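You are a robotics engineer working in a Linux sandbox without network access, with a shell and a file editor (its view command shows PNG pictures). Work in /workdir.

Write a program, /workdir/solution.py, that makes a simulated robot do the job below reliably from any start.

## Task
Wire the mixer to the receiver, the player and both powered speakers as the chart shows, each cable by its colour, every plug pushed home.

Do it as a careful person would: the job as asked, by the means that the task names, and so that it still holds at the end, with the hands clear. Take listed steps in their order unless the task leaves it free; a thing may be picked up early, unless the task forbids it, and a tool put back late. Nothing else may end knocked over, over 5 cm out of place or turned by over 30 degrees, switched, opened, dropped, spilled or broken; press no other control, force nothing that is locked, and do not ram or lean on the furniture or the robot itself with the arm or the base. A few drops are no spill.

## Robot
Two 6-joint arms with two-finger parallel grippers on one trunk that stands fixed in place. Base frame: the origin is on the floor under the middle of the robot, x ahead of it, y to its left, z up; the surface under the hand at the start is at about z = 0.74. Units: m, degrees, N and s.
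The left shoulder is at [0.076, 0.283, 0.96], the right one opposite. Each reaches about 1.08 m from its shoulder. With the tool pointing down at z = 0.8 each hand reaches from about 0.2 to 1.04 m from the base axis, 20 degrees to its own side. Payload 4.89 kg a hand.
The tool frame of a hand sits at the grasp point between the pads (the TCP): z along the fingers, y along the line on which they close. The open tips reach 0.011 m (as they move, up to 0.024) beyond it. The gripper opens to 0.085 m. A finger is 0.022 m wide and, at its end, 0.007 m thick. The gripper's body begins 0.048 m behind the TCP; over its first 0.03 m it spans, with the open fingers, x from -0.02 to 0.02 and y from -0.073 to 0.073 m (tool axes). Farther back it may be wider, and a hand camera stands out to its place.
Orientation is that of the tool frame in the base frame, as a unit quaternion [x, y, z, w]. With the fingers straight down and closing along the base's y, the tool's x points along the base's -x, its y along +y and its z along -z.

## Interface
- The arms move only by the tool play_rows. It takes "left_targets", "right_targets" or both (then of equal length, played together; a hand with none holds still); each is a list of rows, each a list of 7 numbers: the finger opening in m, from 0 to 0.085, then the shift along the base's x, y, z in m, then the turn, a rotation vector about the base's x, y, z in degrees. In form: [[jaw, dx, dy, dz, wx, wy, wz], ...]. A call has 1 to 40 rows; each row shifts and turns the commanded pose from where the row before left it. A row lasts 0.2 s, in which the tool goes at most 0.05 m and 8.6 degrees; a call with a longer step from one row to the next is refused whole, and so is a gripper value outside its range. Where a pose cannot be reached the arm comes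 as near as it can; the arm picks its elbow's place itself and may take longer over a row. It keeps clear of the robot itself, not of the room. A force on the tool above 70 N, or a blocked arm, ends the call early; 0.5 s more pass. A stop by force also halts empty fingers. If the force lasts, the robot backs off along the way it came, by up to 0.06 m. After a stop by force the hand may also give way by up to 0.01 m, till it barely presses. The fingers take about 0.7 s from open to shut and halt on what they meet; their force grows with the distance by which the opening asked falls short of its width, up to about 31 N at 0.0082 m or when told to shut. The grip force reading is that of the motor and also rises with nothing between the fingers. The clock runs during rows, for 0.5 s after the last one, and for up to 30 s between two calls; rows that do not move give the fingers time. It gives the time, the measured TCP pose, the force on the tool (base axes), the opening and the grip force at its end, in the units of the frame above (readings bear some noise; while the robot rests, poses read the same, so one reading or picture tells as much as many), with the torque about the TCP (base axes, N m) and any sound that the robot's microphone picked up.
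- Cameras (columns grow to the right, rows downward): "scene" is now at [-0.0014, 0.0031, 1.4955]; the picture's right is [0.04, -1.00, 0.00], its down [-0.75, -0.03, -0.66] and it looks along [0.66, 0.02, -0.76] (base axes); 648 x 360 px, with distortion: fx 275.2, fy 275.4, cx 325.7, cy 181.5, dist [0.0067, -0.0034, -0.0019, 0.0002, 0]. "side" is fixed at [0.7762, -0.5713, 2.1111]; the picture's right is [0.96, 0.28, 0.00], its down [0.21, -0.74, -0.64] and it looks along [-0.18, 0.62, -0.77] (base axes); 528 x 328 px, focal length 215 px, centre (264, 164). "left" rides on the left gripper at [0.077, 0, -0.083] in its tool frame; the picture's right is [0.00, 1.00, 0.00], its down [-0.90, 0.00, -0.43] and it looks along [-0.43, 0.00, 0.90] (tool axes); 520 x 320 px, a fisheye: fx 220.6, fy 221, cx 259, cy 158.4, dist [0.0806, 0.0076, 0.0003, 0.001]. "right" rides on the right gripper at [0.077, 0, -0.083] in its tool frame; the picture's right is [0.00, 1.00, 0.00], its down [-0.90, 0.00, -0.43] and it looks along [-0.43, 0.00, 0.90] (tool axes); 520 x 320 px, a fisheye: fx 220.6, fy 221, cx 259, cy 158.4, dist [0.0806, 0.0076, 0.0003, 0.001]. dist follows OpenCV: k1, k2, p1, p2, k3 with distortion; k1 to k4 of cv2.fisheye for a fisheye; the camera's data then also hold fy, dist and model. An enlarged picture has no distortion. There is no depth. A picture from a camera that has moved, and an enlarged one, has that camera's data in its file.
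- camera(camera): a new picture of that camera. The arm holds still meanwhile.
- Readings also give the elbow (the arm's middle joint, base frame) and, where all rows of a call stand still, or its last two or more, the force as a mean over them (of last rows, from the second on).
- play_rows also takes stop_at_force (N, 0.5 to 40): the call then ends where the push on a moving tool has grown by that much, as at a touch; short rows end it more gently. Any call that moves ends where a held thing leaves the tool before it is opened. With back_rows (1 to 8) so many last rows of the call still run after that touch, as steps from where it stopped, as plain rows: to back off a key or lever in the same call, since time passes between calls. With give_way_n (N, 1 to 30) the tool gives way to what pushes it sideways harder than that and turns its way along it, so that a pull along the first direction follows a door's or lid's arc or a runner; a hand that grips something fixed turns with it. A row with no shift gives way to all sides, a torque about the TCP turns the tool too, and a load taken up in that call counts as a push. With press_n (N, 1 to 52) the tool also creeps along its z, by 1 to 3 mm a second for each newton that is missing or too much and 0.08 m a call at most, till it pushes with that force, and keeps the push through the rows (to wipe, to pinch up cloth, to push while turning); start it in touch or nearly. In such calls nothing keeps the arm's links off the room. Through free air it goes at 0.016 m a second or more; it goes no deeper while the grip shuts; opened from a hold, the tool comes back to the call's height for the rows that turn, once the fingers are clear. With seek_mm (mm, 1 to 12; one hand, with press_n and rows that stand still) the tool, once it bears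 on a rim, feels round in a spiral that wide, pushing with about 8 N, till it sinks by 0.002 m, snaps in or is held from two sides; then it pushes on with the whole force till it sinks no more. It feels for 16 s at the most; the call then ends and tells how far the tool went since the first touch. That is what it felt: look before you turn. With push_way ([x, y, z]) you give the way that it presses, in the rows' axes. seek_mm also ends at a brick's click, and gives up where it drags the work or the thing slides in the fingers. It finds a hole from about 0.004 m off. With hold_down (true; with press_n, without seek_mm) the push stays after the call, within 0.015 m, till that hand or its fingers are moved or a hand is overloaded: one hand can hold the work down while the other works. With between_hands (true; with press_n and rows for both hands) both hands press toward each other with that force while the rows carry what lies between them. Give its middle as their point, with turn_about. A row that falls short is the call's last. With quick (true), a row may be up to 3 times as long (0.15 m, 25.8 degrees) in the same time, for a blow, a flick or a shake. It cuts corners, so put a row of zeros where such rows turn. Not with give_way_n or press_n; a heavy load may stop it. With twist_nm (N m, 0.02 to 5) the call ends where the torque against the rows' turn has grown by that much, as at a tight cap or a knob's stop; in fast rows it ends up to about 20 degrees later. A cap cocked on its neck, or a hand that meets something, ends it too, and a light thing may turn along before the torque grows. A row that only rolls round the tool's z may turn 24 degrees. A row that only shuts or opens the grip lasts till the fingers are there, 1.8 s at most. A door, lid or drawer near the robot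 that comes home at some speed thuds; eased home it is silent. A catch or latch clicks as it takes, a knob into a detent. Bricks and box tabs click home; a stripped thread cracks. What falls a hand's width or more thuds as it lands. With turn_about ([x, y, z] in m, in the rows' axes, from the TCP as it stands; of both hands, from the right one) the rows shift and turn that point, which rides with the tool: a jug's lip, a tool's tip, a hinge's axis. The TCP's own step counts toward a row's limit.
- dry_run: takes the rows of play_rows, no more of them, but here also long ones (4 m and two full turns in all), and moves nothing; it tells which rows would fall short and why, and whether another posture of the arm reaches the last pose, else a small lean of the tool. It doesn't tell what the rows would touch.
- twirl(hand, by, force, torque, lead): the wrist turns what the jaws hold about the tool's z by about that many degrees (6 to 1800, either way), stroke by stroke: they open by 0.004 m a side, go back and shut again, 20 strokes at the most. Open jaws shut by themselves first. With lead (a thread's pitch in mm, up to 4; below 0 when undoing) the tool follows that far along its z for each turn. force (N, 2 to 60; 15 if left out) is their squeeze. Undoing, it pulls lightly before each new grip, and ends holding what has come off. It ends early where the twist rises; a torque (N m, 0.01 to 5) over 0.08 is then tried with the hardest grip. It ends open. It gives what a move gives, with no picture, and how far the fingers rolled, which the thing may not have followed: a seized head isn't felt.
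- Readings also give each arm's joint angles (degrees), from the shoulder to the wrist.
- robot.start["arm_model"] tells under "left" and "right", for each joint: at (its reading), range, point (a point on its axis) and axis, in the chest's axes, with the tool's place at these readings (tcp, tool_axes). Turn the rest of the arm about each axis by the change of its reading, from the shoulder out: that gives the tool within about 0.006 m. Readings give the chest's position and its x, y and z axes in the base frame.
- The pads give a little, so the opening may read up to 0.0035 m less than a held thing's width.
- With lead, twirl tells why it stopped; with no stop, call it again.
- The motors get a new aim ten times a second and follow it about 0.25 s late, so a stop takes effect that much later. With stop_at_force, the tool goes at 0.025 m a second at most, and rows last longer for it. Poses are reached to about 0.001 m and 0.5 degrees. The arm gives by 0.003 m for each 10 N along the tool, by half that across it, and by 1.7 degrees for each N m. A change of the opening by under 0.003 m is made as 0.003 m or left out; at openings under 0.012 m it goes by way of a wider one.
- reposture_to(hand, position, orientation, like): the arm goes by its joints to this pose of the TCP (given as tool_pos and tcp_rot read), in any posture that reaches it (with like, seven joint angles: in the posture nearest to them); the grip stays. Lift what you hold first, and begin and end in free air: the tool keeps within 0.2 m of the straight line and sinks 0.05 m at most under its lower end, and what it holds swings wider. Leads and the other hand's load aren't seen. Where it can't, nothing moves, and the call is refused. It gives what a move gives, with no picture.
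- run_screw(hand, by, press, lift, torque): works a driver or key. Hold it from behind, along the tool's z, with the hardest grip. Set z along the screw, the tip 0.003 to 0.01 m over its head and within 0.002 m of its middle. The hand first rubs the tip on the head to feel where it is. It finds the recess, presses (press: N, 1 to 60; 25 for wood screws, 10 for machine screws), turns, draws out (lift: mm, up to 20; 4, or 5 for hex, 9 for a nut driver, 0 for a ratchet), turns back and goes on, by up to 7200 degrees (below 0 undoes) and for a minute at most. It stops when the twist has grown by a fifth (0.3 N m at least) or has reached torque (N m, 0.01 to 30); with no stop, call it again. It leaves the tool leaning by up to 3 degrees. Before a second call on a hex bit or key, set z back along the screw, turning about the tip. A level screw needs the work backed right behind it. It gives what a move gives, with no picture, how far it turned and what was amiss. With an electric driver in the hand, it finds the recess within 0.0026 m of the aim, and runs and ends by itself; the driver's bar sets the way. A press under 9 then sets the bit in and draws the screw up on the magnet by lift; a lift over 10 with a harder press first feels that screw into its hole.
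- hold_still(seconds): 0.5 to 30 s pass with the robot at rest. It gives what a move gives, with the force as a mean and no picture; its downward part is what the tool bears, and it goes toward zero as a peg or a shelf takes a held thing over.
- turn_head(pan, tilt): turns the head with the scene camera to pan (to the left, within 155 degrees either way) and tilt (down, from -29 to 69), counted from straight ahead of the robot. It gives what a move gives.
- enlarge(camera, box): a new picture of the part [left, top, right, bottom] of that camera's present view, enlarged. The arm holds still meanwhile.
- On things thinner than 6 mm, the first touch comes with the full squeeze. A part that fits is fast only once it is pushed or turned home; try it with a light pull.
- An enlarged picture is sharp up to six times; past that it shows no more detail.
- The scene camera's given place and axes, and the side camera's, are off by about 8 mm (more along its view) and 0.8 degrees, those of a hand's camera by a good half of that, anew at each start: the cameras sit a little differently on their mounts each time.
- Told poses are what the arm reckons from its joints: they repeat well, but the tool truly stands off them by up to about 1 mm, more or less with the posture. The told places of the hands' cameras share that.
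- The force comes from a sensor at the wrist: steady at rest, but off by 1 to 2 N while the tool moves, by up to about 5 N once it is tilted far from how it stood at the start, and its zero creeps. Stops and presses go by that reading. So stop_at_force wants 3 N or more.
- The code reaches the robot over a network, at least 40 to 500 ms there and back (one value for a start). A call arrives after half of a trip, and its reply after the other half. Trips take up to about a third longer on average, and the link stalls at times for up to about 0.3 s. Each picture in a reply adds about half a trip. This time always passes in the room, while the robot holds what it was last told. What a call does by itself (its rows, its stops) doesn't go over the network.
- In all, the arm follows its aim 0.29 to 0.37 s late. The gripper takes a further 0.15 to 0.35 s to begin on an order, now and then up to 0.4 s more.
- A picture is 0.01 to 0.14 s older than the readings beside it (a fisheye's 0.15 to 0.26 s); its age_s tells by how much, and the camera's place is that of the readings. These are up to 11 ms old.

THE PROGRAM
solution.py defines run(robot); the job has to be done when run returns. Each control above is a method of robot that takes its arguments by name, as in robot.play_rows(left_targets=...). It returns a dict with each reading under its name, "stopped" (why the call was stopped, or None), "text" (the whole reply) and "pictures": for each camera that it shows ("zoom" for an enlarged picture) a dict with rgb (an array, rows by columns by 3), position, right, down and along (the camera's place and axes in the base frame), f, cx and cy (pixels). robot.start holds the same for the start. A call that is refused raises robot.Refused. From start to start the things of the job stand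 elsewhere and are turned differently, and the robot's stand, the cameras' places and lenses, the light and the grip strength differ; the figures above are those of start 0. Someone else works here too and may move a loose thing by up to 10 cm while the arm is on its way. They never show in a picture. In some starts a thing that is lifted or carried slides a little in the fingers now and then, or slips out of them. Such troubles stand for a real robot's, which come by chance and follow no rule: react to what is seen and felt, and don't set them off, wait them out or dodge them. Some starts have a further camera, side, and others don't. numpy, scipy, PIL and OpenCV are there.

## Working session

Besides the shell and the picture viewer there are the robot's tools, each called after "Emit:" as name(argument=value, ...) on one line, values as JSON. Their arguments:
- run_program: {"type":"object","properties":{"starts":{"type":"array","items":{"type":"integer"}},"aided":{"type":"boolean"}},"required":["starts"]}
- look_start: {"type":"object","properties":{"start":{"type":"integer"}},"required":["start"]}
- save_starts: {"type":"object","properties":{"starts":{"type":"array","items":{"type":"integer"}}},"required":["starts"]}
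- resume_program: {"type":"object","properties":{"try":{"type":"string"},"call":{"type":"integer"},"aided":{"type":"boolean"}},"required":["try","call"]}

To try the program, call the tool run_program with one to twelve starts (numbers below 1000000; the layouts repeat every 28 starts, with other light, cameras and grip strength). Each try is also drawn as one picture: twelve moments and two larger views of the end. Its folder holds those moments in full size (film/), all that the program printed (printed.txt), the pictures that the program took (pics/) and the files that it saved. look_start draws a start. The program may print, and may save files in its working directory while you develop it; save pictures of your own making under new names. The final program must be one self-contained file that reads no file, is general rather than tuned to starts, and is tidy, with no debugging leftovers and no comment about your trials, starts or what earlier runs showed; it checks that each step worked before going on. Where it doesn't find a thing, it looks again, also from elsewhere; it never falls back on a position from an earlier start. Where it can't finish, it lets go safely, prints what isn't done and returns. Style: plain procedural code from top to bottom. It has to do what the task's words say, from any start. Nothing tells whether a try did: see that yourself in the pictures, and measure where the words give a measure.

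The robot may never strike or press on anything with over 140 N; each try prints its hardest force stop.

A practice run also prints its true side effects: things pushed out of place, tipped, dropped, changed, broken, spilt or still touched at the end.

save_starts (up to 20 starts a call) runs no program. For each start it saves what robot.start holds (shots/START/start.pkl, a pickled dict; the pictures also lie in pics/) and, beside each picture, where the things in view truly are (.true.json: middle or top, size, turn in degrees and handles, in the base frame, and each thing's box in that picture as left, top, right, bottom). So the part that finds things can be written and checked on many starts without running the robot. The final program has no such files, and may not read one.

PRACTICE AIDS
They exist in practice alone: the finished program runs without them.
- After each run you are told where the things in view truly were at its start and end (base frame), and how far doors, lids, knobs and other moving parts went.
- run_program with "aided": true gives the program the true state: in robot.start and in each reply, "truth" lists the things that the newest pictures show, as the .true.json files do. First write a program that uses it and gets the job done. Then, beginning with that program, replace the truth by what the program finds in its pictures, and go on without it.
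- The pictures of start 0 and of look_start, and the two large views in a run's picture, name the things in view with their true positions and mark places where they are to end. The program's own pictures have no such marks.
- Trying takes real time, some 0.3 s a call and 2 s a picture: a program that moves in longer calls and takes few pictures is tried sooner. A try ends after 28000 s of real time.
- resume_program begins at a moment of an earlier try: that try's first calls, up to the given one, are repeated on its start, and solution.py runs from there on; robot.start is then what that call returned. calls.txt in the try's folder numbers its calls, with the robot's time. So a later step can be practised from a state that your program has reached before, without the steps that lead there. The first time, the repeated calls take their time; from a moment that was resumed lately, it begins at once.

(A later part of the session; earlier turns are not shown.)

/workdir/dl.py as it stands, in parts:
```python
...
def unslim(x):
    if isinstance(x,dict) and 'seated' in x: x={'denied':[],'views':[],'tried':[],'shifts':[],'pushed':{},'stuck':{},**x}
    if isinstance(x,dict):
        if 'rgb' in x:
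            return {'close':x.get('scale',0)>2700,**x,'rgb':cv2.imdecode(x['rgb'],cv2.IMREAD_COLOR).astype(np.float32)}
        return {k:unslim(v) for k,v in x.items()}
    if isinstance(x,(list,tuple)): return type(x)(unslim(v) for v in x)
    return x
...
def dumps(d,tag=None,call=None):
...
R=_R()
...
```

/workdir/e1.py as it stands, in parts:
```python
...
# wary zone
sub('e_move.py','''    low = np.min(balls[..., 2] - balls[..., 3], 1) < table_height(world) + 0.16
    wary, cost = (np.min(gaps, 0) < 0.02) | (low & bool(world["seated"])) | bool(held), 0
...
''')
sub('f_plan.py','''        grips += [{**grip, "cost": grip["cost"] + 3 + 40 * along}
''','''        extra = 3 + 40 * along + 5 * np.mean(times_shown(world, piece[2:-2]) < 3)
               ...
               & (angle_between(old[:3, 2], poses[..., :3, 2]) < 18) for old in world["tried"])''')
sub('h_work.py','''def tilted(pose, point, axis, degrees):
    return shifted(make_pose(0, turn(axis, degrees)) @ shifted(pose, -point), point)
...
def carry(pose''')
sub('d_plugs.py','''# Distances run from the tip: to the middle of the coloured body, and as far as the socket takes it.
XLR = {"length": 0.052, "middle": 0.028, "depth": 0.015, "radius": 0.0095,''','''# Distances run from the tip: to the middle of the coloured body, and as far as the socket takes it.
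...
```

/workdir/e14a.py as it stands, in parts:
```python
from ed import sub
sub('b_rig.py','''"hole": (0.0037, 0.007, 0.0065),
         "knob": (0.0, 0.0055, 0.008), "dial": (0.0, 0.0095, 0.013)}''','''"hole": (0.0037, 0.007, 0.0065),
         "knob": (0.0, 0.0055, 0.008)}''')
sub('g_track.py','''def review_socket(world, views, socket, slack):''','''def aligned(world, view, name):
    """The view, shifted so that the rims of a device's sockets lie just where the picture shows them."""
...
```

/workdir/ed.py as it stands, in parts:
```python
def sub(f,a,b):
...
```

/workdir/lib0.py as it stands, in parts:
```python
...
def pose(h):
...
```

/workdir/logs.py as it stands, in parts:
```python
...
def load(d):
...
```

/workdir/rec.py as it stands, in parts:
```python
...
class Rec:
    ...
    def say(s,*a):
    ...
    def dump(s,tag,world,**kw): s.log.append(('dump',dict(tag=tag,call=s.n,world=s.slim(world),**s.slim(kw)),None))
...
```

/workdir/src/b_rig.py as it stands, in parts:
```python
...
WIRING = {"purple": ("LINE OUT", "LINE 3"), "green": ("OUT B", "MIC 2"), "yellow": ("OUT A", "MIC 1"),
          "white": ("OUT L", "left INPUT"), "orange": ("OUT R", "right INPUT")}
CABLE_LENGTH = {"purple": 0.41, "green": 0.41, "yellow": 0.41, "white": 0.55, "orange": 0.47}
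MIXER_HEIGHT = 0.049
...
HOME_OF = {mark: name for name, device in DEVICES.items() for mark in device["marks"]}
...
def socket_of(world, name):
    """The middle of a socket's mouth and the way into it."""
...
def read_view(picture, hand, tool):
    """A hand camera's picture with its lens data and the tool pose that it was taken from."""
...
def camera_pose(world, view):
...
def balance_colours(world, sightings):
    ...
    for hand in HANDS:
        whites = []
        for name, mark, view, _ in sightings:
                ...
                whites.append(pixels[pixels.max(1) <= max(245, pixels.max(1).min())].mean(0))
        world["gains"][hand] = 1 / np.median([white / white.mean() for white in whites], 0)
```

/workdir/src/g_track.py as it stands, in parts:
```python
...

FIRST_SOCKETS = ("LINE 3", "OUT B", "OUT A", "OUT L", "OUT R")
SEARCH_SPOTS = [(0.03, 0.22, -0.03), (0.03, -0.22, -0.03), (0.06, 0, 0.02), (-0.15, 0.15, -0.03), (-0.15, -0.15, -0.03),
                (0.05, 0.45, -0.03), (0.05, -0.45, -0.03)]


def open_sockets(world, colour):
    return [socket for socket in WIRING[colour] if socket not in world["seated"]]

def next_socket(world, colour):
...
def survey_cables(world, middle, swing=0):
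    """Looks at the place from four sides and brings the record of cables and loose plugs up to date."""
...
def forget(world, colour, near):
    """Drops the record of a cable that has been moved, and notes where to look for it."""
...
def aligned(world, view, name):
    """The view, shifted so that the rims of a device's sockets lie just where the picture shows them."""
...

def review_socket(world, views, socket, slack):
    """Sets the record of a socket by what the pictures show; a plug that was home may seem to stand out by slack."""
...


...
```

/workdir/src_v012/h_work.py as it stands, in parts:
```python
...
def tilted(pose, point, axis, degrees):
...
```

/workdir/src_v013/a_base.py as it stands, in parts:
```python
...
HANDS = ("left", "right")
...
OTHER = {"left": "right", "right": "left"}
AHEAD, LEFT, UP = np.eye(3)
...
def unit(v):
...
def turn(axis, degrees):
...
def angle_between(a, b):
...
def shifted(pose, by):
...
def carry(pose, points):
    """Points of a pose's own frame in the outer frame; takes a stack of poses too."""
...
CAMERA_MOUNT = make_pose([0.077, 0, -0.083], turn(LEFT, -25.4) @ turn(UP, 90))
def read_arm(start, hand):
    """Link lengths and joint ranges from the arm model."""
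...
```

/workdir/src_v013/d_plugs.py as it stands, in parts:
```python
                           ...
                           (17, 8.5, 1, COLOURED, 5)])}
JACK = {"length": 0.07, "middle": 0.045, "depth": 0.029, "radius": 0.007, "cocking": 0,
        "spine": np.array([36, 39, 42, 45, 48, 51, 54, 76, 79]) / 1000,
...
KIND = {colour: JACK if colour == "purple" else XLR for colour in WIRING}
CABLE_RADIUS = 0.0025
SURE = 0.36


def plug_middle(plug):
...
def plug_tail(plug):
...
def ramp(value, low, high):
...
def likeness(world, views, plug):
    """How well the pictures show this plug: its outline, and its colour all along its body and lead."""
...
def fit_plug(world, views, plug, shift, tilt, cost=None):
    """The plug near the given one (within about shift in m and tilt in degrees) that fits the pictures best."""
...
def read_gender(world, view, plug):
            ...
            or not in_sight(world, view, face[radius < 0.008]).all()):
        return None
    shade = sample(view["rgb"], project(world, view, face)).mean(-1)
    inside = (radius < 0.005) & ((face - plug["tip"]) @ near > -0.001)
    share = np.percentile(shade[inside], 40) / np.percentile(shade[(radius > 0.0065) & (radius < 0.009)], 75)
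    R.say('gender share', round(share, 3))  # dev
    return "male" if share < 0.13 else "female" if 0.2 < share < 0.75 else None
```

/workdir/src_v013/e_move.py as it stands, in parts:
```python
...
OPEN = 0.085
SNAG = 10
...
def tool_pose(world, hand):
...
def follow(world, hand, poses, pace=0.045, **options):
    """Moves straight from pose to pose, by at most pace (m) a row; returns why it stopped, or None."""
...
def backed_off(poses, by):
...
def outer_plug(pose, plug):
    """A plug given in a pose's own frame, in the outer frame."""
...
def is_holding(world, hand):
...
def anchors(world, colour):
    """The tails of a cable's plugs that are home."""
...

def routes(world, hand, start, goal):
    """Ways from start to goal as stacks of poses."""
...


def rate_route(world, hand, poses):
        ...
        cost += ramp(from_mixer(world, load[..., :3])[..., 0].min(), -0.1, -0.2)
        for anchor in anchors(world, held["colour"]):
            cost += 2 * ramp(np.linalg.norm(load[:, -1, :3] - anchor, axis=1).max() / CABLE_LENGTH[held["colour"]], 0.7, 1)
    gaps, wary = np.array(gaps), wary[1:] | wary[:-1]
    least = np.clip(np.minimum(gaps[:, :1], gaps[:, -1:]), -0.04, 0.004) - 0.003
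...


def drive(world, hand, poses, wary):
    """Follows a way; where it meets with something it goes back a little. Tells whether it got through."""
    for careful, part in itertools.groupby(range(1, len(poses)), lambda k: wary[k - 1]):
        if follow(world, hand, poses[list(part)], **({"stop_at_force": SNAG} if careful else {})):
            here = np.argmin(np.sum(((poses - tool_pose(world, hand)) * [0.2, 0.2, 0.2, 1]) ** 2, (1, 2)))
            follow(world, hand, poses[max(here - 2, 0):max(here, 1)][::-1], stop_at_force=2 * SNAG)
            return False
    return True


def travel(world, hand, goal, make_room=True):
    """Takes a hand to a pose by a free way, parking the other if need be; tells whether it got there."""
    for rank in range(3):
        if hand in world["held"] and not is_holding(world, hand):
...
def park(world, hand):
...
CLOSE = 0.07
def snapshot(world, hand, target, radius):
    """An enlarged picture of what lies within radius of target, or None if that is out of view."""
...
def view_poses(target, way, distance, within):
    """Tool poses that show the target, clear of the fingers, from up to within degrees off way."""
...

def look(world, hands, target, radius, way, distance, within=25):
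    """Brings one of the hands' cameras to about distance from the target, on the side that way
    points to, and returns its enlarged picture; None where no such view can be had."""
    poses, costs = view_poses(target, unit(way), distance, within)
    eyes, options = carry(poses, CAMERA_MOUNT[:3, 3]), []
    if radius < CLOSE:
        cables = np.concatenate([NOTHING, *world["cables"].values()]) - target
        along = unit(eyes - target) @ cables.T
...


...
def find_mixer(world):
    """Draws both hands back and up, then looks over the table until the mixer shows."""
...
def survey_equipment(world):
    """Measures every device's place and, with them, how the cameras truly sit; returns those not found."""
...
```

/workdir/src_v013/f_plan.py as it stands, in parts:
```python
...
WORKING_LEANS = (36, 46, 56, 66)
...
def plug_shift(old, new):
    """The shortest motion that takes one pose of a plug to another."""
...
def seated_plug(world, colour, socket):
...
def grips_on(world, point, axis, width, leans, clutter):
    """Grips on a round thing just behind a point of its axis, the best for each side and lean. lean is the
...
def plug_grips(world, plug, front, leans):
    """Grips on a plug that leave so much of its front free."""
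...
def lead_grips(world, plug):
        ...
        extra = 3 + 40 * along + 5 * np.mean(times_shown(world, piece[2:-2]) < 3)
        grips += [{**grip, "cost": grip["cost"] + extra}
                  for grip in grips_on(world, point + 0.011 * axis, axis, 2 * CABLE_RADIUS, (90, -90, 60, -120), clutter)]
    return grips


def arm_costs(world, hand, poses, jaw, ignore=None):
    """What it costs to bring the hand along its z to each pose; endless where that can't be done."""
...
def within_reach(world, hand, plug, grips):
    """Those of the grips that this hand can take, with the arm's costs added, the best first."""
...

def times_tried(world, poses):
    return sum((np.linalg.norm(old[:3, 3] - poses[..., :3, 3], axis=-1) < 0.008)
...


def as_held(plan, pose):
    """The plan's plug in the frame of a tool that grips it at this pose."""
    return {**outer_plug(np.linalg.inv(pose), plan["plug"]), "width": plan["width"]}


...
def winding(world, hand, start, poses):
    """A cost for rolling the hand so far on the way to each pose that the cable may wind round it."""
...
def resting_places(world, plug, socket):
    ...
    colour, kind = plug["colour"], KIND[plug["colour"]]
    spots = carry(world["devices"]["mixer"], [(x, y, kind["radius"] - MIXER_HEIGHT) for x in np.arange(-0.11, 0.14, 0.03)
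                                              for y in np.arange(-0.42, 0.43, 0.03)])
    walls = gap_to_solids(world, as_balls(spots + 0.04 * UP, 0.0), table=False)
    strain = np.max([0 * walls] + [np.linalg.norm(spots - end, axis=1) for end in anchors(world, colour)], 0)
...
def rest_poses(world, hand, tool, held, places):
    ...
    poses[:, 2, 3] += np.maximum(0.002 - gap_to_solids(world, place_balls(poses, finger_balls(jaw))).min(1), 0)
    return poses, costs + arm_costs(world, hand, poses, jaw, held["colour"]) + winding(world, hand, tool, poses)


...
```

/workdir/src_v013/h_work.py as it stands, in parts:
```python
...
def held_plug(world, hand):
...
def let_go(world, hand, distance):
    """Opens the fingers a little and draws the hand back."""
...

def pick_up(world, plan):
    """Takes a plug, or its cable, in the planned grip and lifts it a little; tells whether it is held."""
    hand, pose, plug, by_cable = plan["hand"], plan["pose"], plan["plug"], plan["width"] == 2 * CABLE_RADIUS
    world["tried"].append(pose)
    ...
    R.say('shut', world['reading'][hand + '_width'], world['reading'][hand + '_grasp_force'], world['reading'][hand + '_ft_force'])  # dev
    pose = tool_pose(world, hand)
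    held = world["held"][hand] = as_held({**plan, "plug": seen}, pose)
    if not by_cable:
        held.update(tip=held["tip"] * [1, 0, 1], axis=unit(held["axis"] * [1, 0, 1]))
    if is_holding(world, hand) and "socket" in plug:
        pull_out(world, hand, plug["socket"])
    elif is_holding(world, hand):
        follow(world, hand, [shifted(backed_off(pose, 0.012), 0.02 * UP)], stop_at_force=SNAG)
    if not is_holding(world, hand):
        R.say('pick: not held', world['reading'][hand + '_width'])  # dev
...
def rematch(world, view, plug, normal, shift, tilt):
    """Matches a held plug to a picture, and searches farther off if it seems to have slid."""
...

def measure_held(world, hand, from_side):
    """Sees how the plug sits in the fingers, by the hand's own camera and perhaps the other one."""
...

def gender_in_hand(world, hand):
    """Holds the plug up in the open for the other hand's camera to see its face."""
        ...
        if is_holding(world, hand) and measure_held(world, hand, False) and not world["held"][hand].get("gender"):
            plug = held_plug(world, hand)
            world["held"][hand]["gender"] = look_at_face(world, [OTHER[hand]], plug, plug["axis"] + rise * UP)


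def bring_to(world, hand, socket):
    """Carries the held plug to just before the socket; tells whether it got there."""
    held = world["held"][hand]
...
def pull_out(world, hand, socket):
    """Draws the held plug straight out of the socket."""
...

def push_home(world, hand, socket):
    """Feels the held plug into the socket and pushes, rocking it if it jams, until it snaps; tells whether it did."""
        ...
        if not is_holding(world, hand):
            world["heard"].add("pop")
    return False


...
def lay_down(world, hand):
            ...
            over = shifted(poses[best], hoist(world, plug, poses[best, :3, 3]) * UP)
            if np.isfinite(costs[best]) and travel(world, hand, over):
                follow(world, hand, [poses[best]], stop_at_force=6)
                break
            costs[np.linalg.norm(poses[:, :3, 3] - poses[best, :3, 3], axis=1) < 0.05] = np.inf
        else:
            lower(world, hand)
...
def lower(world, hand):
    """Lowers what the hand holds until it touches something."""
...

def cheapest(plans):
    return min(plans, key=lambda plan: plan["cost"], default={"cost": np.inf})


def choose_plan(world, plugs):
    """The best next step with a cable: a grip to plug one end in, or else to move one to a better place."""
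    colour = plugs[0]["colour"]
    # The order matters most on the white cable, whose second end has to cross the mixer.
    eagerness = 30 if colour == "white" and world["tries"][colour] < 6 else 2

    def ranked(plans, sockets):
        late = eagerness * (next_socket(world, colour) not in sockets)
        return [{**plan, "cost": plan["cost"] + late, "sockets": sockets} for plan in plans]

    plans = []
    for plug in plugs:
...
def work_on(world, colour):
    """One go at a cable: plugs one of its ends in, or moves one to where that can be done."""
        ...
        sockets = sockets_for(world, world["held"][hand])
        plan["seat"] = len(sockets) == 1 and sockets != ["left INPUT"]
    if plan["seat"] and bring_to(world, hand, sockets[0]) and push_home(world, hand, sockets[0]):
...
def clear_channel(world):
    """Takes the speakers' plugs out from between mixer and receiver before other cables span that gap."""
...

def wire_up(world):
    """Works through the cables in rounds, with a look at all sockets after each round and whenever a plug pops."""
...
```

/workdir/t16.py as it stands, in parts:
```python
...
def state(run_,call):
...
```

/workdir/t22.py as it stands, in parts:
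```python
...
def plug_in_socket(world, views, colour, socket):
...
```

```bash
cd /workdir && cat > e14b.py <<'EOF'
from ed import sub
s=open('src/g_track.py').read()
a=s.index('def review_socket(world, views, socket, slack):')
s=s[:a]+'''def plug_in_socket(world, views, socket):
    """The plug that was pushed into a socket as the pictures show it, with how far it stands out."""
    views = [aligned(world, view, HOME_OF[socket]) for view in views]
    home = seated_plug(world, world["pushed"][socket], socket)
    plugs = [{**home, "tip": home["tip"] - out * home["axis"]}
             for out in np.arange(0, KIND[home["colour"]]["depth"], 0.001)]
    plug = max(plugs, key=lambda plug: likeness(world, views, plug))
    plug = fit_plug(world, sorted(views, key=lambda view: likeness(world, [view], plug))[-4:], plug, 0.001, 2)
    return {**plug, "socket": socket, "out": (home["tip"] - plug["tip"]) @ home["axis"]}


def review_socket(world, views, socket, popped):
    """Sets the record of a socket by what the pictures show, and takes more of them where they leave doubt."""
    colour, plug = world["pushed"][socket], plug_in_socket(world, views, socket)
    home = seated_plug(world, colour, socket)
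    if plug["quality"] < 0.3 or plug["out"] > HOME:
        R.say('doubt', socket, round(plug['quality'], 2), round(plug['out'] * 1000, 1))  # dev
        more = look_round(world, plug_middle(home), 0.075, ((-0.2, 1, 0.7), (-1, 0, 0.35), (-0.2, -1, 0.7)), 0.28)
        plug = plug_in_socket(world, views + more, socket)
        R.dump('doubt', world, views=more, plugs=[plug])  # dev
    R.say('review', socket, round(plug['quality'], 2), round(plug['out'] * 1000, 1))  # dev
    was_home = world["seated"].pop(socket, None)
    if plug["quality"] < (0.3 if not was_home else 0.16 if popped else 0.06):
        if was_home:
            forget(world, colour, plug_tail(home))
    elif plug["out"] > (0.0045 if was_home else HOME):
        world["stuck"][colour] = plug
    else:
        world["seated"][socket] = home
        if plug["out"] > HOME + 0.001 * world["pressed"].count(socket):
            world["crept"].append(plug)


def review_sockets(world):
    """Looks whether the plugs that have been pushed in are home, have crept out, are stuck half way or are gone."""
    popped = "pop" in world["heard"]
    world["heard"].clear()
    for names in (("left speaker",), ("mixer", "receiver", "player"), ("right speaker",)):
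        sockets = [socket for socket in world["pushed"] if HOME_OF[socket] in names]
        if sockets:
            places = np.array([plug_middle(seated_plug(world, world["pushed"][socket], socket)) for socket in sockets])
            middle = (places.min(0) + places.max(0)) / 2
            radius = max(np.linalg.norm(places - middle, axis=1).max() + 0.03, 0.1)
            views = look_round(world, middle, radius, ((-0.6, 0.7, 0.7), (-0.6, -0.7, 0.7), (-1, 0, 0.8)), 0.36)
            for socket in sockets if len(views) > 1 else ():
                review_socket(world, views, socket, popped)
            R.dump('review', world, views=views, plugs=list(world['seated'].values()))  # dev
'''
open('src/g_track.py','w').write(s)
sub('g_track.py','''FIRST_SOCKETS = ("LINE 3", "OUT B", "OUT A", "OUT L", "OUT R")
SEARCH_SPOTS = [(0.03, 0.22, -0.03), (0.03, -0.22, -0.03), (0.06, 0, 0.02), (-0.15, 0.15, -0.03), (-0.15, -0.15, -0.03),
                (0.05, 0.45, -0.03), (0.05, -0.45, -0.03)]
''','''FIRST_SOCKETS = ("LINE 3", "OUT B", "OUT A", "OUT L", "OUT R")
SEARCH_SPOTS = [(0.03, 0.22, -0.03), (0.03, -0.22, -0.03), (0.06, 0, 0.02), (-0.15, 0.15, -0.03), (-0.15, -0.15, -0.03),
                (0.05, 0.45, -0.03), (0.05, -0.45, -0.03)]

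# A plug that seems to stand out of its socket by less than this is home.
HOME = 0.0017
''')
sub('e_move.py','''    if radius < CLOSE:
        cables''','''    if radius < 0.08:
        cables''')
sub('e_move.py','''    return None


# ---------------------------------------------------------------- finding the equipment''','''    return None


def look_round(world, target, radius, ways, distance):
    return [view for way in ways if (view := look(world, HANDS, target, radius, way, distance))]


# ---------------------------------------------------------------- finding the equipment''')
sub('d_plugs.py','"depth": 0.029','"depth": 0.03')
EOF
python3 e14b.py; sed -i 's/\bHOME\b/TRUE_HOME/g' t34.py t38.py; grep -ln 'HOME\b' t*.py; python3 tr.py 013/21 | cut -c1-330 | sed -n 1,12p
```

```text
t34.py
t38.py
== 013_start21 1444s All ten plugs are home. s s 
47 GO purple LINE3 L 4.1 46 [-.08 .154 -.036] [-.4 -.9 .1] h.43/.55:6° snap s s s 
88 DRAG purple LINEOUT L 18.3 60 [-.226 .042 -.077] [-.6 -.7 -.4] laid [.136 .121 -.044] [.69 -.58 -.43] True s 
108 GO purple LINEOUT R 3.6 46 [.146 .026 -.043] [.6 -.8 -.1] snap s f:N f:N 
138 ASIDE green OUTB+MIC2 L 6.9 -90 [.147 .124 -.04] [-.1 -1. .] laid [-.07 .223 -.037] [-.76 -.64 -.] True s f:f 
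162 GO green OUTB L 7.5 56 [-.071 .225 -.04] [-.8 -.6 .] pushed 22 [-9.3 1.3 3.2] snap s 
186 DRAG green MIC2 L 24.5 60 [.328 .178 -.035] [.9 .4 .1] touch@193 touch@195 touch@197 touch@199 touch@201 touch@203 touch@205 touch@207 touch@209 touch@211 laid [.177 .188 .012] [.94 .33 .08] True s 
223 GO green MIC2 R 7.3 56 [.168 .151 -.04] [1. -.2 -.1] snap s f:m 
251 GO yellow OUTA L 3.5 66 [.105 .192 -.04] [.8 .5 -.4] snap s 
280 GO yellow MIC1 L 4.6 56 [.055 .216 -.04] [.5 .8 -.3] snap s f:m 
312 GO white OUTL R 4.5 36 [-.037 -.174 -.04] [.6 .8 .] snap s 
337 GO white leftINPUT L 4.2 46 [.015 -.216 -.04] [1. .1 .] h.4/.42:7° snap s f:f 
```

```bash
cd /workdir && cat t15.py | head -20; python3 t15.py 013/21:188:216 | cut -c1-200
```

```text
exec(open('dl.py').read())
def show(run_,a,b):
    n=0
    for name,kw,r in rawlog(run_):
        if name in('dump','start'): continue
        n+=1
        if a<=n<=b and name=='play_rows':
            h='left' if 'left_targets' in kw else 'right'; rows=np.array(kw[h+'_targets'])
            print(n,h,len(rows),rows[0,0].round(3),(rows[:,1:4].sum(0)*1000).round(1),rows[:,4:].sum(0).round(1),r[h+'_tool_pos'],r[h+'_ft_force'],r[h+'_width'],r[h+'_joint angles'],(r['stopped'] or '')[:330])
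if __name__=='__main__':
  for a in sys.argv[1:]:
    p=a.split(':'); print(a); show('%s_start%s'%tuple(p[0].split('/')),int(p[1]),int(p[2]))
013/21:188:216
188 left 5 0.024 [  -9.5  -18.1 -115.9] [  1.  -12.1   7.3] [0.7232, 0.0461, 0.8131] [0.4, 0.7, 1.3] 0.0236 [21.4, 43.0, 0.0, 89.2, 151.4, 96.6, -115.4] 
189 left 14 0.024 [ 16.9  -0.8 -44.2] [0.  0.  0.3] [0.7405, 0.0457, 0.7696] [0.0, 1.6, 2.3] 0.0236 [21.0, 48.6, 0.0, 86.4, 154.2, 96.6, -115.3] 
190 left 3 0.0 [0. 0. 0.] [0. 0. 0.] [0.7403, 0.0457, 0.7692] [0.2, 0.7, 1.4] 0.0048 [21.0, 48.7, 0.0, 86.4, 154.2, 96.6, -115.3] 
191 left 2 0.0 [-4.1  0.1 31.3] [0. 0. 0.] [0.7367, 0.0455, 0.8001] [0.4, 1.1, 0.8] 0.0048 [21.1, 45.5, 0.0, 86.8, 151.4, 96.7, -115.2] 
192 right 20 0.085 [-178.  -529.2   42.5] [  8.4  18.4 -87.3] [0.3988, -0.5608, 1.0989] [-0.3, -0.7, -0.3] 0.0852 [-43.9, -20.6, 0.0, 113.1, 92.4, 90.1, -24.2] 
193 left 19 0.0 [-207.9   96.7   -7.2] [-0.   0.  -6.5] [0.5524, 0.0806, 0.8695] [6.0, -1.7, -0.9] 0.0048 [24.5, 21.3, 0.0, 116.9, 157.2, 97.0, -114.0] stopped in row 9 (left hand): the force on the t
194 left 3 0.0 [ 48.3 -23.    0.6] [0.1 0.  1.4] [0.5995, 0.0582, 0.8709] [-0.4, 0.5, 1.0] 0.0044 [24.8, 26.5, 0.0, 108.2, 153.8, 97.4, -113.0] 
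195 left 9 0.0 [-70.6  83.9 -78. ] [ 0.   0.2 -5.2] [0.5654, 0.0988, 0.8796] [5.6, -2.6, -1.0] 0.0048 [22.0, 20.1, 0.0, 116.7, 156.3, 96.0, -117.7] stopped in row 4 (left hand): the force on the tool 
196 left 3 0.0 [ 34.1 -40.6   1.3] [-0.3 -0.2  2.1] [0.5986, 0.059, 0.8823] [-0.2, 1.1, 1.0] 0.0044 [24.6, 25.2, 0.0, 107.8, 151.7, 97.1, -113.2] 
197 left 12 0.0 [-69.7  83.1 -89.4] [ 0.1 -0.1 -5.1] [0.5568, 0.0582, 0.9075] [5.7, -0.8, -1.7] 0.0048 [26.8, 19.3, 0.0, 112.1, 150.3, 98.2, -110.7] stopped in row 3 (left hand): the force on the tool
198 left 3 0.0 [ 41.8   0.8 -25.2] [-0.1  0.4 -0.5] [0.597, 0.0597, 0.8827] [-0.2, 0.5, 1.4] 0.0048 [24.6, 25.0, 0.0, 108.0, 151.7, 97.2, -113.2] 
199 left 11 0.0 [-119.7   19.4  -89.8] [ 0.2 -0.2 14.9] [0.5494, 0.0667, 0.8919] [6.4, -1.5, -1.6] 0.0048 [27.0, 20.0, 0.0, 113.7, 151.3, 100.0, -104.7] stopped in row 4 (left hand): the force on the 
200 left 3 0.0 [47.6 -7.   0.8] [-0.   0.3 -6.5] [0.5957, 0.0606, 0.8935] [-0.3, 1.1, 1.3] 0.0044 [24.5, 23.8, 0.0, 107.5, 149.5, 96.8, -113.6] 
201 left 13 0.0 [-118.4   18.5 -100.6] [ 0.1 -0.6 15.3] [0.5754, 0.0627, 0.9415] [5.8, -0.8, -3.3] 0.0044 [25.7, 17.8, 0.0, 107.2, 142.8, 98.3, -109.1] stopped in row 4 (left hand): the force on the t
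202 left 3 0.0 [ 20.3  -2.1 -23. ] [ 0.1  0.  -3.5] [0.5949, 0.0613, 0.921] [0.3, 0.3, 1.5] 0.0044 [24.5, 21.3, 0.0, 105.9, 145.1, 97.0, -113.3] 
203 left 13 0.0 [-117.6   17.8 -128.1] [-0.1 -1.  15. ] [0.5699, 0.0611, 0.9348] [4.8, -1.0, -1.8] 0.0044 [25.7, 17.9, 0.0, 108.5, 144.2, 97.5, -112.2] stopped in row 2 (left hand): the force on the t
204 left 2 0.0 [ 25.    0.2 -13.8] [ 0.1  0.2 -0.1] [0.5942, 0.0614, 0.9226] [0.0, 1.1, 1.3] 0.0044 [24.5, 21.1, 0.0, 106.0, 144.9, 97.0, -113.3] 
205 left 9 0.0 [ -79.6  153.6 -129.7] [ -0.9  -0.9 -25.1] [0.5691, 0.1127, 0.8786] [6.0, -3.4, -0.9] 0.0048 [19.0, 19.3, 0.0, 117.3, 154.9, 92.0, -126.9] stopped in row 4 (left hand): the force on the
206 left 3 0.0 [ 15.1 -32.1  27.8] [ 0.4 -0.2  5.7] [0.5818, 0.0806, 0.9069] [0.6, 0.3, 0.8] 0.0044 [22.6, 19.9, 0.0, 110.2, 147.6, 94.9, -119.0] 
207 left 13 0.0 [ -67.2  134.4 -114. ] [ -1.1  -1.8 -20.9] [0.5754, 0.0972, 0.9152] [6.2, -3.1, -2.8] 0.0048 [20.7, 17.2, 0.0, 112.9, 148.3, 93.5, -123.1] stopped in row 3 (left hand): the force on th
208 left 3 0.0 [  6.4 -16.6  -8.3] [0.3 0.3 2.6] [0.58, 0.0816, 0.9087] [0.6, 0.5, 1.2] 0.0044 [22.5, 19.5, 0.0, 110.2, 146.7, 94.8, -119.8] 
209 left 14 0.0 [ -65.4  133.4 -115.8] [ -1.4  -2.3 -20.2] [0.5658, 0.0803, 0.9175] [6.0, -2.0, -1.9] 0.0048 [23.2, 17.5, 0.0, 111.6, 146.2, 95.1, -119.0] stopped in row 1 (left hand): the force on th
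210 left 2 0.0 [14.2  1.3 -8.8] [-0.   0.2 -0.3] [0.5792, 0.0825, 0.9087] [0.8, 0.6, 1.0] 0.0044 [22.4, 19.4, 0.0, 110.4, 146.8, 94.8, -119.8] 
211 left 4 0.0 [   0.     0.  -134.8] [0. 0. 0.] [0.579, 0.0823, 0.8251] [0.4, 0.6, 1.5] 0.0044 [22.4, 28.1, 0.0, 113.8, 158.8, 94.6, -120.3] stopped in row 3 (left hand): the force on the tool change
212 left 3 0.018 [0. 0. 0.] [0. 0. 0.] [0.5788, 0.0826, 0.8256] [-0.9, -0.6, 3.3] 0.0176 [22.3, 28.0, 0.0, 113.8, 158.7, 94.5, -120.4] 
213 left 3 0.018 [-20.8   2.7  70.8] [0. 0. 0.] [0.5582, 0.0853, 0.8956] [0.7, 0.8, 0.8] 0.0176 [22.9, 18.5, 0.0, 114.2, 149.6, 94.8, -119.8] 
214 left 3 0.018 [20.4 37.4 39.4] [-6.1 -1.8  6.5] [0.5786, 0.1227, 0.9352] [0.6, 0.8, 0.8] 0.0176 [16.8, 13.5, 0.0, 115.3, 149.0, 89.9, -117.6] 
215 left 5 0.018 [40.7 74.9 78.7] [-11.1  -5.4  11.9] [0.6192, 0.1976, 1.0136] [1.0, 0.5, 0.7] 0.0176 [5.2, 5.7, 0.0, 115.9, 149.7, 81.1, -113.1] 
216 left 3 0.085 [0. 0. 0.] [0. 0. 0.] [0.6192, 0.1977, 1.0136] [1.2, 0.6, 0.5] 0.0852 [5.2, 5.7, 0.0, 115.9, 149.7, 81.2, -113.1] 
```

```bash
cd /workdir && cat > e14c.py <<'EOF'
from ed import sub
sub('g_track.py','''    world["heard"].clear()
    for names in''','''    world.update(heard=set(), stuck={}, crept=[])
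    for names in''')
sub('b_rig.py','for white in whites], 0)','for white in whites or [np.ones(3)]], 0)')
# tether and snags
sub('e_move.py','''        for anchor in anchors(world, held["colour"]):
            cost += 2 * ramp(np.linalg.norm(load[:, -1, :3] - anchor, axis=1).max() / CABLE_LENGTH[held["colour"]], 0.7, 1)
''','''        cost += 2 * ramp(tautness(world, held, poses).max(), 0.7, 1)
''')
sub('e_move.py','''def routes(world, hand, start, goal):''','''def tautness(world, held, poses):
    """For each tool pose, the share that it takes of the cable between the hand and the end that is plugged in."""
    spans = [np.linalg.norm(poses[:, :3, 3] - anchor, axis=1) for anchor in anchors(world, held["colour"])]
    return np.max([np.zeros(len(poses)), *spans], 0) / held["tether"]


def routes(world, hand, start, goal):''')
sub('e_move.py','''    """Follows a way; where it meets with something it goes back a little. Tells whether it got through."""
    for careful, part in itertools.groupby(range(1, len(poses)), lambda k: wary[k - 1]):
        if follow(world, hand, poses[list(part)], **({"stop_at_force": SNAG} if careful else {})):
            here = np.argmin(np.sum(((poses - tool_pose(world, hand)) * [0.2, 0.2, 0.2, 1]) ** 2, (1, 2)))
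            follow(world, hand, poses[max(here - 2, 0):max(here, 1)][::-1], stop_at_force=2 * SNAG)
            return False
    return True


def travel(world, hand, goal, make_room=True):
    """Takes a hand to a pose by a free way, parking the other if need be; tells whether it got there."""
    for rank in range(3):''','''    """Follows a way and tells whether it got through. Where it meets with something it goes back
    a little, and notes for a held plug where that was and which way it was pulled."""
    for careful, part in itertools.groupby(range(1, len(poses)), lambda k: wary[k - 1]):
        if follow(world, hand, poses[list(part)], **({"stop_at_force": SNAG} if careful else {})):
            stop, pull = tool_pose(world, hand), np.array(world["reading"][hand + "_ft_force"])
            here = np.argmin(np.sum(((poses - stop) * [0.2, 0.2, 0.2, 1]) ** 2, (1, 2)))
            follow(world, hand, poses[max(here - 2, 0):max(here, 1)][::-1], stop_at_force=2 * SNAG)
            if hand in world["held"]:
                world["held"][hand]["snags"].append((stop[:3, 3], unit(pull - world["reading"][hand + "_ft_force"])))
            return False
    return True


def travel(world, hand, goal, make_room=True, tries=3):
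    """Takes a hand to a pose by a free way, parking the other if need be; tells whether it got there."""
    for rank in range(tries):''')
sub('e_move.py','''def look(world, hands, target, radius, way, distance, within=25):
    """Brings one of the hands' cameras to about distance from the target, on the side that way
    points to, and returns its enlarged picture; None where no such view can be had."""
    poses, costs = view_poses(target, unit(way), distance, within)
    eyes, options = carry(poses, CAMERA_MOUNT[:3, 3]), []
''','''def look(world, hands, target, radius, way, distance, within=25, unlike=None):
    """Brings one of the hands' cameras to about distance from the target, on the side that way points to
    but well away from the view unlike, and returns its enlarged picture; None where none can be had."""
    poses, costs = view_poses(target, unit(way), distance, within)
    eyes, options = carry(poses, CAMERA_MOUNT[:3, 3]), []
    if unlike:
        costs += 8 * ramp(angle_between(eyes - target, camera_pose(world, unlike)[:3, 3] - target), 28, 8)
''')
sub('f_plan.py','''        grips += [{**grip, "cost": grip["cost"] + extra}
                  for grip in grips_on(world, point + 0.011 * axis, axis, 2 * CABLE_RADIUS, (90, -90, 60, -120), clutter)]''',
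'''        for grip in grips_on(world, point + 0.011 * axis, axis, 2 * CABLE_RADIUS, (90, -90, 60, -120), clutter):
            grips.append({**grip, "cost": grip["cost"] + extra, "along": along})''')
sub('f_plan.py','''    """The plan's plug in the frame of a tool that grips it at this pose."""
    return {**outer_plug(np.linalg.inv(pose), plan["plug"]), "width": plan["width"]}''',
'''    """The plan's plug in the frame of a tool that grips it at this pose; tether is the cable beyond the grip."""
    plug = outer_plug(np.linalg.inv(pose), plan["plug"])
    tether = max(plug.get("lead", CABLE_LENGTH[plug["colour"]]) - plan.get("along", 0), 0.03)
    return {**plug, "width": plan["width"], "tether": tether, "snags": []}''')
sub('f_plan.py','''    return poses, costs + arm_costs(world, hand, poses, jaw, held["colour"]) + winding(world, hand, tool, poses)''',
'''    costs = costs + 15 * ramp(tautness(world, held, poses), 0.7, 1.1) + winding(world, hand, tool, poses)
    return poses, costs + arm_costs(world, hand, poses, jaw, held["colour"])''')
sub('h_work.py','''travel(world, hand, over):
                follow(world, hand, [poses[best]], stop_at_force=6)
                break
            costs[np.linalg.norm(poses[:, :3, 3] - poses[best, :3, 3], axis=1) < 0.05] = np.inf
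''','''travel(world, hand, over, tries=2):
                follow(world, hand, [poses[best]], stop_at_force=6)
                break
            costs[np.linalg.norm(poses[:, :3, 3] - poses[best, :3, 3], axis=1) < 0.05] = np.inf
            for place, pull in plug["snags"]:
                costs[(poses[:, :3, 3] - place) @ pull < 0.01] = np.inf
''')
# taking hold, apart from lifting
sub('h_work.py','''def pick_up(world, plan):
    """Takes a plug, or its cable, in the planned grip and lifts it a little; tells whether it is held."""
''','''def take_hold(world, plan):
    """Shuts the fingers on a plug, or its cable, in the planned grip; tells whether they got to it."""
''')
sub('h_work.py','''    pose = tool_pose(world, hand)
    held = world["held"][hand] = as_held({**plan, "plug": seen}, pose)
    if not by_cable:
        held.update(tip=held["tip"] * [1, 0, 1], axis=unit(held["axis"] * [1, 0, 1]))
    if is_holding(world, hand) and "socket" in plug:
        pull_out(world, hand, plug["socket"])
    elif is_holding(world, hand):
        follow(world, hand, [shifted(backed_off(pose, 0.012), 0.02 * UP)], stop_at_force=SNAG)
''','''    held = world["held"][hand] = as_held({**plan, "plug": seen}, tool_pose(world, hand))
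    if not by_cable:
        held.update(tip=held["tip"] * [1, 0, 1], axis=unit(held["axis"] * [1, 0, 1]))
    return True


def pick_up(world, plan):
    """Takes a plug, or its cable, and lifts it a little or draws it out of its socket; tells whether it is held."""
    hand, plug = plan["hand"], plan["plug"]
    if not take_hold(world, plan):
        return False
    if is_holding(world, hand) and "socket" in plug:
        pull_out(world, hand, plug["socket"])
    elif is_holding(world, hand):
        follow(world, hand, [shifted(backed_off(tool_pose(world, hand), 0.012), 0.02 * UP)], stop_at_force=SNAG)
''')
s=open('src/h_work.py').read()
a=s.index('def measure_held'); b=s.index('def gender_in_hand')
s=s[:a]+'''def side_sighting(world, hand, plug):
    """The held plug as the other hand's camera sees it from the side, looking again if something hides it."""
    middle, side = plug["tip"] - 0.02 * plug["axis"], tool_pose(world, hand)[:3, 1]
    way = side * np.sign(side @ (world["arms"][OTHER[hand]]["base"] - middle + 0.6 * UP)) + 0.3 * UP
    view, best = None, {**plug, "quality": 0}
    for _ in range(2):
        view = look(world, [OTHER[hand]], middle, 0.05, way, 0.28, 35, unlike=view)
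        if view:
            best = max(best, rematch(world, view, plug, side, 0.0015, 6), key=lambda seen: seen["quality"])
            R.views.append(view); R.q.append(round(best['quality'], 2))  # dev
        if not view or best["quality"] > 0.35:
            break
    return best


def measure_held(world, hand, from_side):
    """Sees how the plug sits in the fingers, by the hand's own camera and perhaps the other one."""
    tool, plug = tool_pose(world, hand), held_plug(world, hand)
    view = snapshot(world, hand, plug["tip"] - 0.02 * plug["axis"], 0.045)
    seen = rematch(world, view, plug, np.cross(tool[:3, 1], plug["axis"]), 0.002, 2)
    R.views, R.q = [view], [round(seen['quality'], 2)]  # dev
    if from_side:
        sideways = side_sighting(world, hand, seen if seen["quality"] > FAINT else plug)
        seen = sideways if sideways["quality"] > FAINT else seen
    R.say('held', '/'.join(map(str, R.q)), (seen['tip'] - plug['tip']) @ tool[:3, :3] * 1000, angle_between(seen['axis'], plug['axis']).round(1), world['reading'][hand + '_width'], world['reading'][hand + '_ft_force'])  # dev
    R.dump('held', world, views=R.views, plugs=[seen], hand=hand)  # dev
    if seen["quality"] > FAINT:
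        world["held"][hand] = outer_plug(np.linalg.inv(tool), seen)
    return seen["quality"] > FAINT


'''+s[b:]
open('src/h_work.py','w').write(s)
sub('d_plugs.py','SURE = 0.36\n','''
# A match of a plug to pictures may be believed from SURE on; below FAINT it tells nothing.
SURE = 0.36
FAINT = 0.22
''')
sub('h_work.py','''def push_home(world, hand, socket):''','''def rock_in(world, hand, socket, force):
    """Straightens a held plug that is part way into the socket and rocks it round under a steady push."""
    (mouth, way), plug = socket_of(world, socket), held_plug(world, hand)
    straight = plug_shift(plug, {**plug, "axis": way}) @ tool_pose(world, hand)
    rocking = [tilted(straight, mouth, turn(way, k) @ straight[:3, 1], 2.5) for k in range(0, 720, 45)]
    follow(world, hand, [straight, *rocking, straight], press_n=force, push_way=way.tolist())


def push_home(world, hand, socket):''')
sub('h_work.py','''        plug = held_plug(world, hand)
        if "snap" not in world["heard"] and is_holding(world, hand) and (plug["tip"] - mouth) @ way > 0.005:
            straight = plug_shift(plug, {**plug, "axis": way}) @ tool_pose(world, hand)
            rocking = [tilted(straight, mouth, turn(way, k) @ pose[:3, 1], 2.5) for k in range(0, 720, 45)]
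            follow(world, hand, [straight, *rocking, straight], press_n=force, push_way=way.tolist())
''','''        entered = is_holding(world, hand) and (held_plug(world, hand)["tip"] - mouth) @ way > 0.005
        if entered and "snap" not in world["heard"]:
            rock_in(world, hand, socket, force)
''')
sub('h_work.py','''            world["heard"].add("pop")
    return False
''','''            world["slipped"] = True
    return False


def press_again(world, plug):
    """Takes hold of a plug that has crept out of its socket and presses it back in."""
    socket, depth = plug["socket"], KIND[plug["colour"]]["depth"]
    world["pressed"].append(socket)
    around = {**world, "seated": {name: other for name, other in world["seated"].items() if name != socket}}
    grips = [grip for front in (0.004, 0.012) for grip in plug_grips(around, plug, depth + front, WORKING_LEANS)]
    plan = cheapest([plan for hand in HANDS for plan in within_reach(around, hand, plug, grips)])
    R.plan(world, {**plan, 'seat': True, 'sockets': ['PRESS', socket]})  # dev
    if np.isfinite(plan["cost"]) and take_hold(world, plan):
        if is_holding(world, plan["hand"]):
            rock_in(world, plan["hand"], socket, 26)
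            R.say('rocked', ((held_plug(world, plan['hand'])['tip'] - plug['tip']) * 1000).round(1), world['reading'][plan['hand'] + '_ft_force'])  # dev
        let_go(world, plan["hand"], 0.16)
''')
sub('f_plan.py','''def times_tried(world, poses):''','''def cheapest(plans):
    return min(plans, key=lambda plan: plan["cost"], default={"cost": np.inf})


def times_tried(world, poses):''')
sub('h_work.py','''def cheapest(plans):
    return min(plans, key=lambda plan: plan["cost"], default={"cost": np.inf})
''','''def out_of_turn(world, colour, sockets):
    """What it costs to take a cable's ends out of turn: much for the white one, whose second end crosses the mixer."""
    if next_socket(world, colour) in sockets:
        return 0
    return 30 if colour == "white" and world["tries"][colour] < 6 else 2
''')
sub('h_work.py','''    # The order matters most on the white cable, whose second end has to cross the mixer.
    eagerness = 30 if colour == "white" and world["tries"][colour] < 6 else 2

    def ranked(plans, sockets):
        late = eagerness * (next_socket(world, colour) not in sockets)
        return [{**plan, "cost": plan["cost"] + late, "sockets": sockets} for plan in plans]
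''','''
    def ranked(plans, sockets):
        extra = out_of_turn(world, colour, sockets)
        return [{**plan, "cost": plan["cost"] + extra, "sockets": sockets} for plan in plans]
''')
sub('h_work.py','''len(sockets) == 1 and sockets != ["left INPUT"]''','''len(sockets) == 1 and out_of_turn(world, colour, sockets) < 10''')
s=open('src/h_work.py').read()
a=s.index('def wire_up')
s=s[:a]+'''def check_sockets(world):
    """Looks at all the plugs that are in, and presses those that have crept out until they are home."""
    review_sockets(world)
    while world["crept"]:
        for plug in world["crept"]:
            survey_cables(world, plug_tail(plug))
            press_again(world, plug)
        review_sockets(world)


def wire_up(world):
    """Works through the cables in rounds, checking the sockets after each and whenever a plug pops or slips."""
    clear_channel(world)
    for limit in (7, 12, 17, 24):
        while todo := [colour for colour in WIRING if open_sockets(world, colour) and world["tries"][colour] < limit]:
            if world['reading']['time_s'] > R.limit: break  # dev
            work_on(world, todo[0])
            if "pop" in world["heard"] or world["slipped"]:
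                check_sockets(world)
        check_sockets(world)
        if world['reading']['time_s'] > R.limit: break  # dev
        if not any(open_sockets(world, colour) for colour in WIRING):
            break


def new_world(robot):
    """The record of all that is known about the robot, the equipment and the cables."""
    start = robot.start
    return {"robot": robot, "reading": start, "jaw": dict.fromkeys(HANDS, OPEN), "held": {},
            "heard": set(), "slipped": False,
            "arms": {hand: read_arm(start, hand) for hand in HANDS},
            "lenses": {hand: read_view(start["pictures"][hand], hand, None) for hand in HANDS},
            "mount": dict.fromkeys(HANDS, CAMERA_MOUNT), "gains": {}, "devices": {}, "views": [],
            # By colour: traced cable points, loose plugs, where to look, a plug stuck half way, goes so far.
            "cables": {}, "plugs": {}, "last seen": {}, "stuck": {}, "tries": dict.fromkeys(WIRING, 0),
            # By socket: the colour pushed in and the plug that is home; then plugs to press, sockets pressed again.
            "pushed": {}, "seated": {}, "crept": [], "pressed": [],
            # What isn't worth doing again: tool poses, shifts since the last plug went in, places with no plug.
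            "tried": [], "shifts": [], "denied": []}


def run(robot):
    world = new_world(robot)
    R.world = world  # dev
    if not find_mixer(world) or survey_equipment(world):
        print("Not done: the equipment wasn't found, so nothing is wired.")
        return
    try:
        wire_up(world)
    except robot.Refused as refusal:
        print("The robot refused a call:", refusal)
    for hand in list(world["held"]):
        lower(world, hand)
        let_go(world, hand, 0.07)
    for hand in HANDS:
        park(world, hand)
    missing = [f"{colour} cable to {socket}" for colour in WIRING for socket in open_sockets(world, colour)]
    print("Not done: " + ", ".join(missing) if missing else "All ten plugs are home.")
'''
open('src/h_work.py','w').write(s)
sub('g_track.py','world.update(heard=set(), stuck={}, crept=[])','world.update(heard=set(), slipped=False, stuck={}, crept=[])')
EOF
python3 e14c.py && sed -i "s/'pushed':{},'stuck':{},/'pushed':{},'stuck':{},'crept':[],'pressed':[],'slipped':False,/" dl.py && sh build.sh && awk 'length>120 && !/# dev$/ {print FILENAME": "FNR}' src/*.py; cat fake.py | head -60
```

```text
src/f_plan.py: 176
# smoke test: a fake robot that obeys rows and replays stored pictures
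exec(open('dl.py').read()); np.set_printoptions(precision=3,suppress=True)
from t16 import state
run_='010_start3'; L=[kw for n,kw,_ in rawlog(run_) if n=='dump']; d=unslim(L[0]); w=d['world']
w.update(heard=set(),tries=dict.fromkeys(WIRING,0),tried=[],plugs={},cables={}); w['jaw']=dict.fromkeys(HANDS,OPEN)
class Fake:
    n=0; t=0
    def play_rows(s,**kw):
        h='left' if 'left_targets' in kw else 'right'; rows=np.array(kw[h+'_targets']); assert len(rows)<=40 and np.isfinite(rows).all()
        assert np.linalg.norm(rows[:,1:4],axis=1).max()<=0.05 and np.linalg.norm(rows[:,4:],axis=1).max()<=8.6 and 0<=rows[0,0]<=0.085
        P=tool_pose(w,h)
        for r in rows: P=nudged(P,np.r_[r[1:4],np.radians(r[4:])]); s.t+=max(0.2,np.linalg.norm(r[1:4])/0.022 if 'stop_at_force' in kw else 0)
        s.t+=1
        if 'seek_mm' in kw: P=shifted(P,0.01*np.array(kw['push_way']))
        r=dict(w['reading']); r[h+'_tool_pos']=P[:3,3]; r[h+'_tcp_rot']=Rotation.from_matrix(P[:3,:3]).as_quat(); r['stopped']=None
        r[h+'_width']=rows[0,0] or 0.0145; r['text']='heard: snap' if 'press_n' in kw and 'seek_mm' not in kw else ''; r['time_s']=s.t; return r
w['robot']=Fake(); k=[0]
def snapshot(world,hand,target,radius):
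    k[0]+=radius>0.07; return {**d['views'][k[0]%3],'close':False}
_m=match_plug
def match_plug(world,view,plug,*a): return {**_m(world,view,plug,*a),'tip':plug['tip'],'axis':plug['axis'],'quality':0.5}
R.limit=700
R.say=lambda *a: a[0] in ('survey','held','check','reached','shut','pushed','rocked') or print('[%d %d]'%(w['robot'].t,time.process_time()),*a)
wire_up(w)
```

```bash
cd /workdir && cat > e14d.py <<'EOF'
from ed import sub
sub('f_plan.py','''    spots = carry(world["devices"]["mixer"], [(x, y, kind["radius"] - MIXER_HEIGHT) for x in np.arange(-0.11, 0.14, 0.03)
                                              for y in np.arange(-0.42, 0.43, 0.03)])
''','''    spots = itertools.product(np.arange(-0.11, 0.14, 0.03), np.arange(-0.42, 0.43, 0.03))
    spots = carry(world["devices"]["mixer"], [(x, y, kind["radius"] - MIXER_HEIGHT) for x, y in spots])
''')
sub('h_work.py','''        check_sockets(world)
        if world['reading']['time_s'] > R.limit: break  # dev
        if not any(open_sockets(world, colour) for colour in WIRING):
''','''        check_sockets(world)
        stand_clear(world)
        if world['reading']['time_s'] > R.limit: break  # dev
        if "pop" not in world["heard"] and not any(open_sockets(world, colour) for colour in WIRING):
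''')
sub('h_work.py','''        print("The robot refused a call:", refusal)
    for hand in list(world["held"]):
        lower(world, hand)
        let_go(world, hand, 0.07)
    for hand in HANDS:
        park(world, hand)
''','''        print("The robot refused a call:", refusal)
        stand_clear(world)
''')
sub('h_work.py','''def wire_up(world):''','''def stand_clear(world):
    """Puts down whatever is held and parks both hands."""
    for hand in list(world["held"]):
        lower(world, hand)
        let_go(world, hand, 0.07)
    for hand in HANDS:
        park(world, hand)


def wire_up(world):''')
EOF
python3 e14d.py && sh build.sh && grep -n 'review\|SEATED' runs/013_start21/trace.txt | tail -12; tail -3 runs/013_start21/calls.txt; cat t16.py | head -20
```

```text
143:[376 1318s] SEATED OUT R
154:[399 1395s] SEATED right INPUT
155:[407 1417s] review left INPUT 0.78 0.2
156:[414 1429s] review LINE 3 0.39 0.2
157:[414 1429s] review LINE OUT 0.61 0.5
158:[414 1429s] review OUT B 0.61 5.0
159:[414 1429s] review MIC 2 0.46 1.7
160:[414 1429s] review OUT A 0.65 0.6
161:[414 1429s] review MIC 1 0.5 0.8
162:[414 1429s] review OUT L 0.72 1.2
163:[414 1429s] review OUT R 0.62 0.1
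164:[420 1444s] review right INPUT 0.53 0.4
420 1444.2 s enlarge
421 1451.5 s play_rows
422 1454.7 s play_rows
exec(open('dl.py').read())
def state(run_,call):
    n=0; w=None
    for name,kw,r in rawlog(run_):
        if name=='dump': w=kw['world']; continue
        if name=='start': continue
        n+=1
        if name=='play_rows': last=r
        if n==call: w=unslim(w); w['reading']=last; return w
if __name__=='__main__':
  for run_,call,h in (('010_start4',61,'left'),('010_start4',62,'left'),('010_start4',85,'left'),('010_start3',197,'left'),('010_start3',198,'left'),('010_start4',217,'left'),('010_start5',322,'right')):
    w=state(run_,call); B=standing_arm(w,h); g=gap_to_solids(w,B); f=gap_to_balls(B,fixed_balls(w)); o=gap_to_balls(B,standing_arm(w,OTHER[h])); n=len(B)-21
    k=n+np.argmin(g[n:]); j=24+np.argmin(g[24:n])
    print(run_,call,'link',k-n,g[k].round(3),rig(w,B[k,:3]),'hand',g[j].round(3),rig(w,B[j,:3]),'fing',g[:24].min().round(3),'fixed',f.min().round(3),'other',o.min().round(3),tool_pose(w,h)[:3,2].round(2))
```

```bash
cd /workdir && cat > mkresume.py <<'EOF'
# usage: mkresume.py run/start:call 'python statements using world'
import sys,base64
from t16 import *
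a,c=sys.argv[1].split(':'); w=state('%s_start%s'%tuple(a.split('/')),int(c))
keep={k:w[k] for k in ('arms','mount','gains','devices','cables','last seen','pushed','seated','tries','jaw')}
keep['plugs']={k:[] for k in WIRING}
keep['lenses']={h:{**v,'rgb':np.zeros(v['rgb'].shape[:2]+(0,))} for h,v in w['lenses'].items()}
src=''.join(open(f).read() for f in sorted(glob.glob('src/*.py')))
src+='''
def run(robot):
    import pickle,base64
    world={"robot":robot,"reading":robot.start,"held":{},"heard":set(),"slipped":False,"views":[],"stuck":{},"crept":[],"pressed":[],"tried":[],"shifts":[],"denied":[]}
    world.update(pickle.loads(base64.b64decode(%r)))
    R.world=world
    world["reading"]=robot.hold_still(seconds=0.5)
    %s
'''%(base64.b64encode(pickle.dumps(keep)),sys.argv[2])
open('solution.py','w').write(src+open('rec.py').read())
print(list(w['seated']))
EOF
python3 mkresume.py 013/21:408 'check_sockets(world); stand_clear(world); print(len(world["seated"]))'
```

```text
['LINE 3', 'LINE OUT', 'OUT B', 'MIC 2', 'OUT A', 'MIC 1', 'OUT L', 'OUT R', 'right INPUT', 'left INPUT']
```

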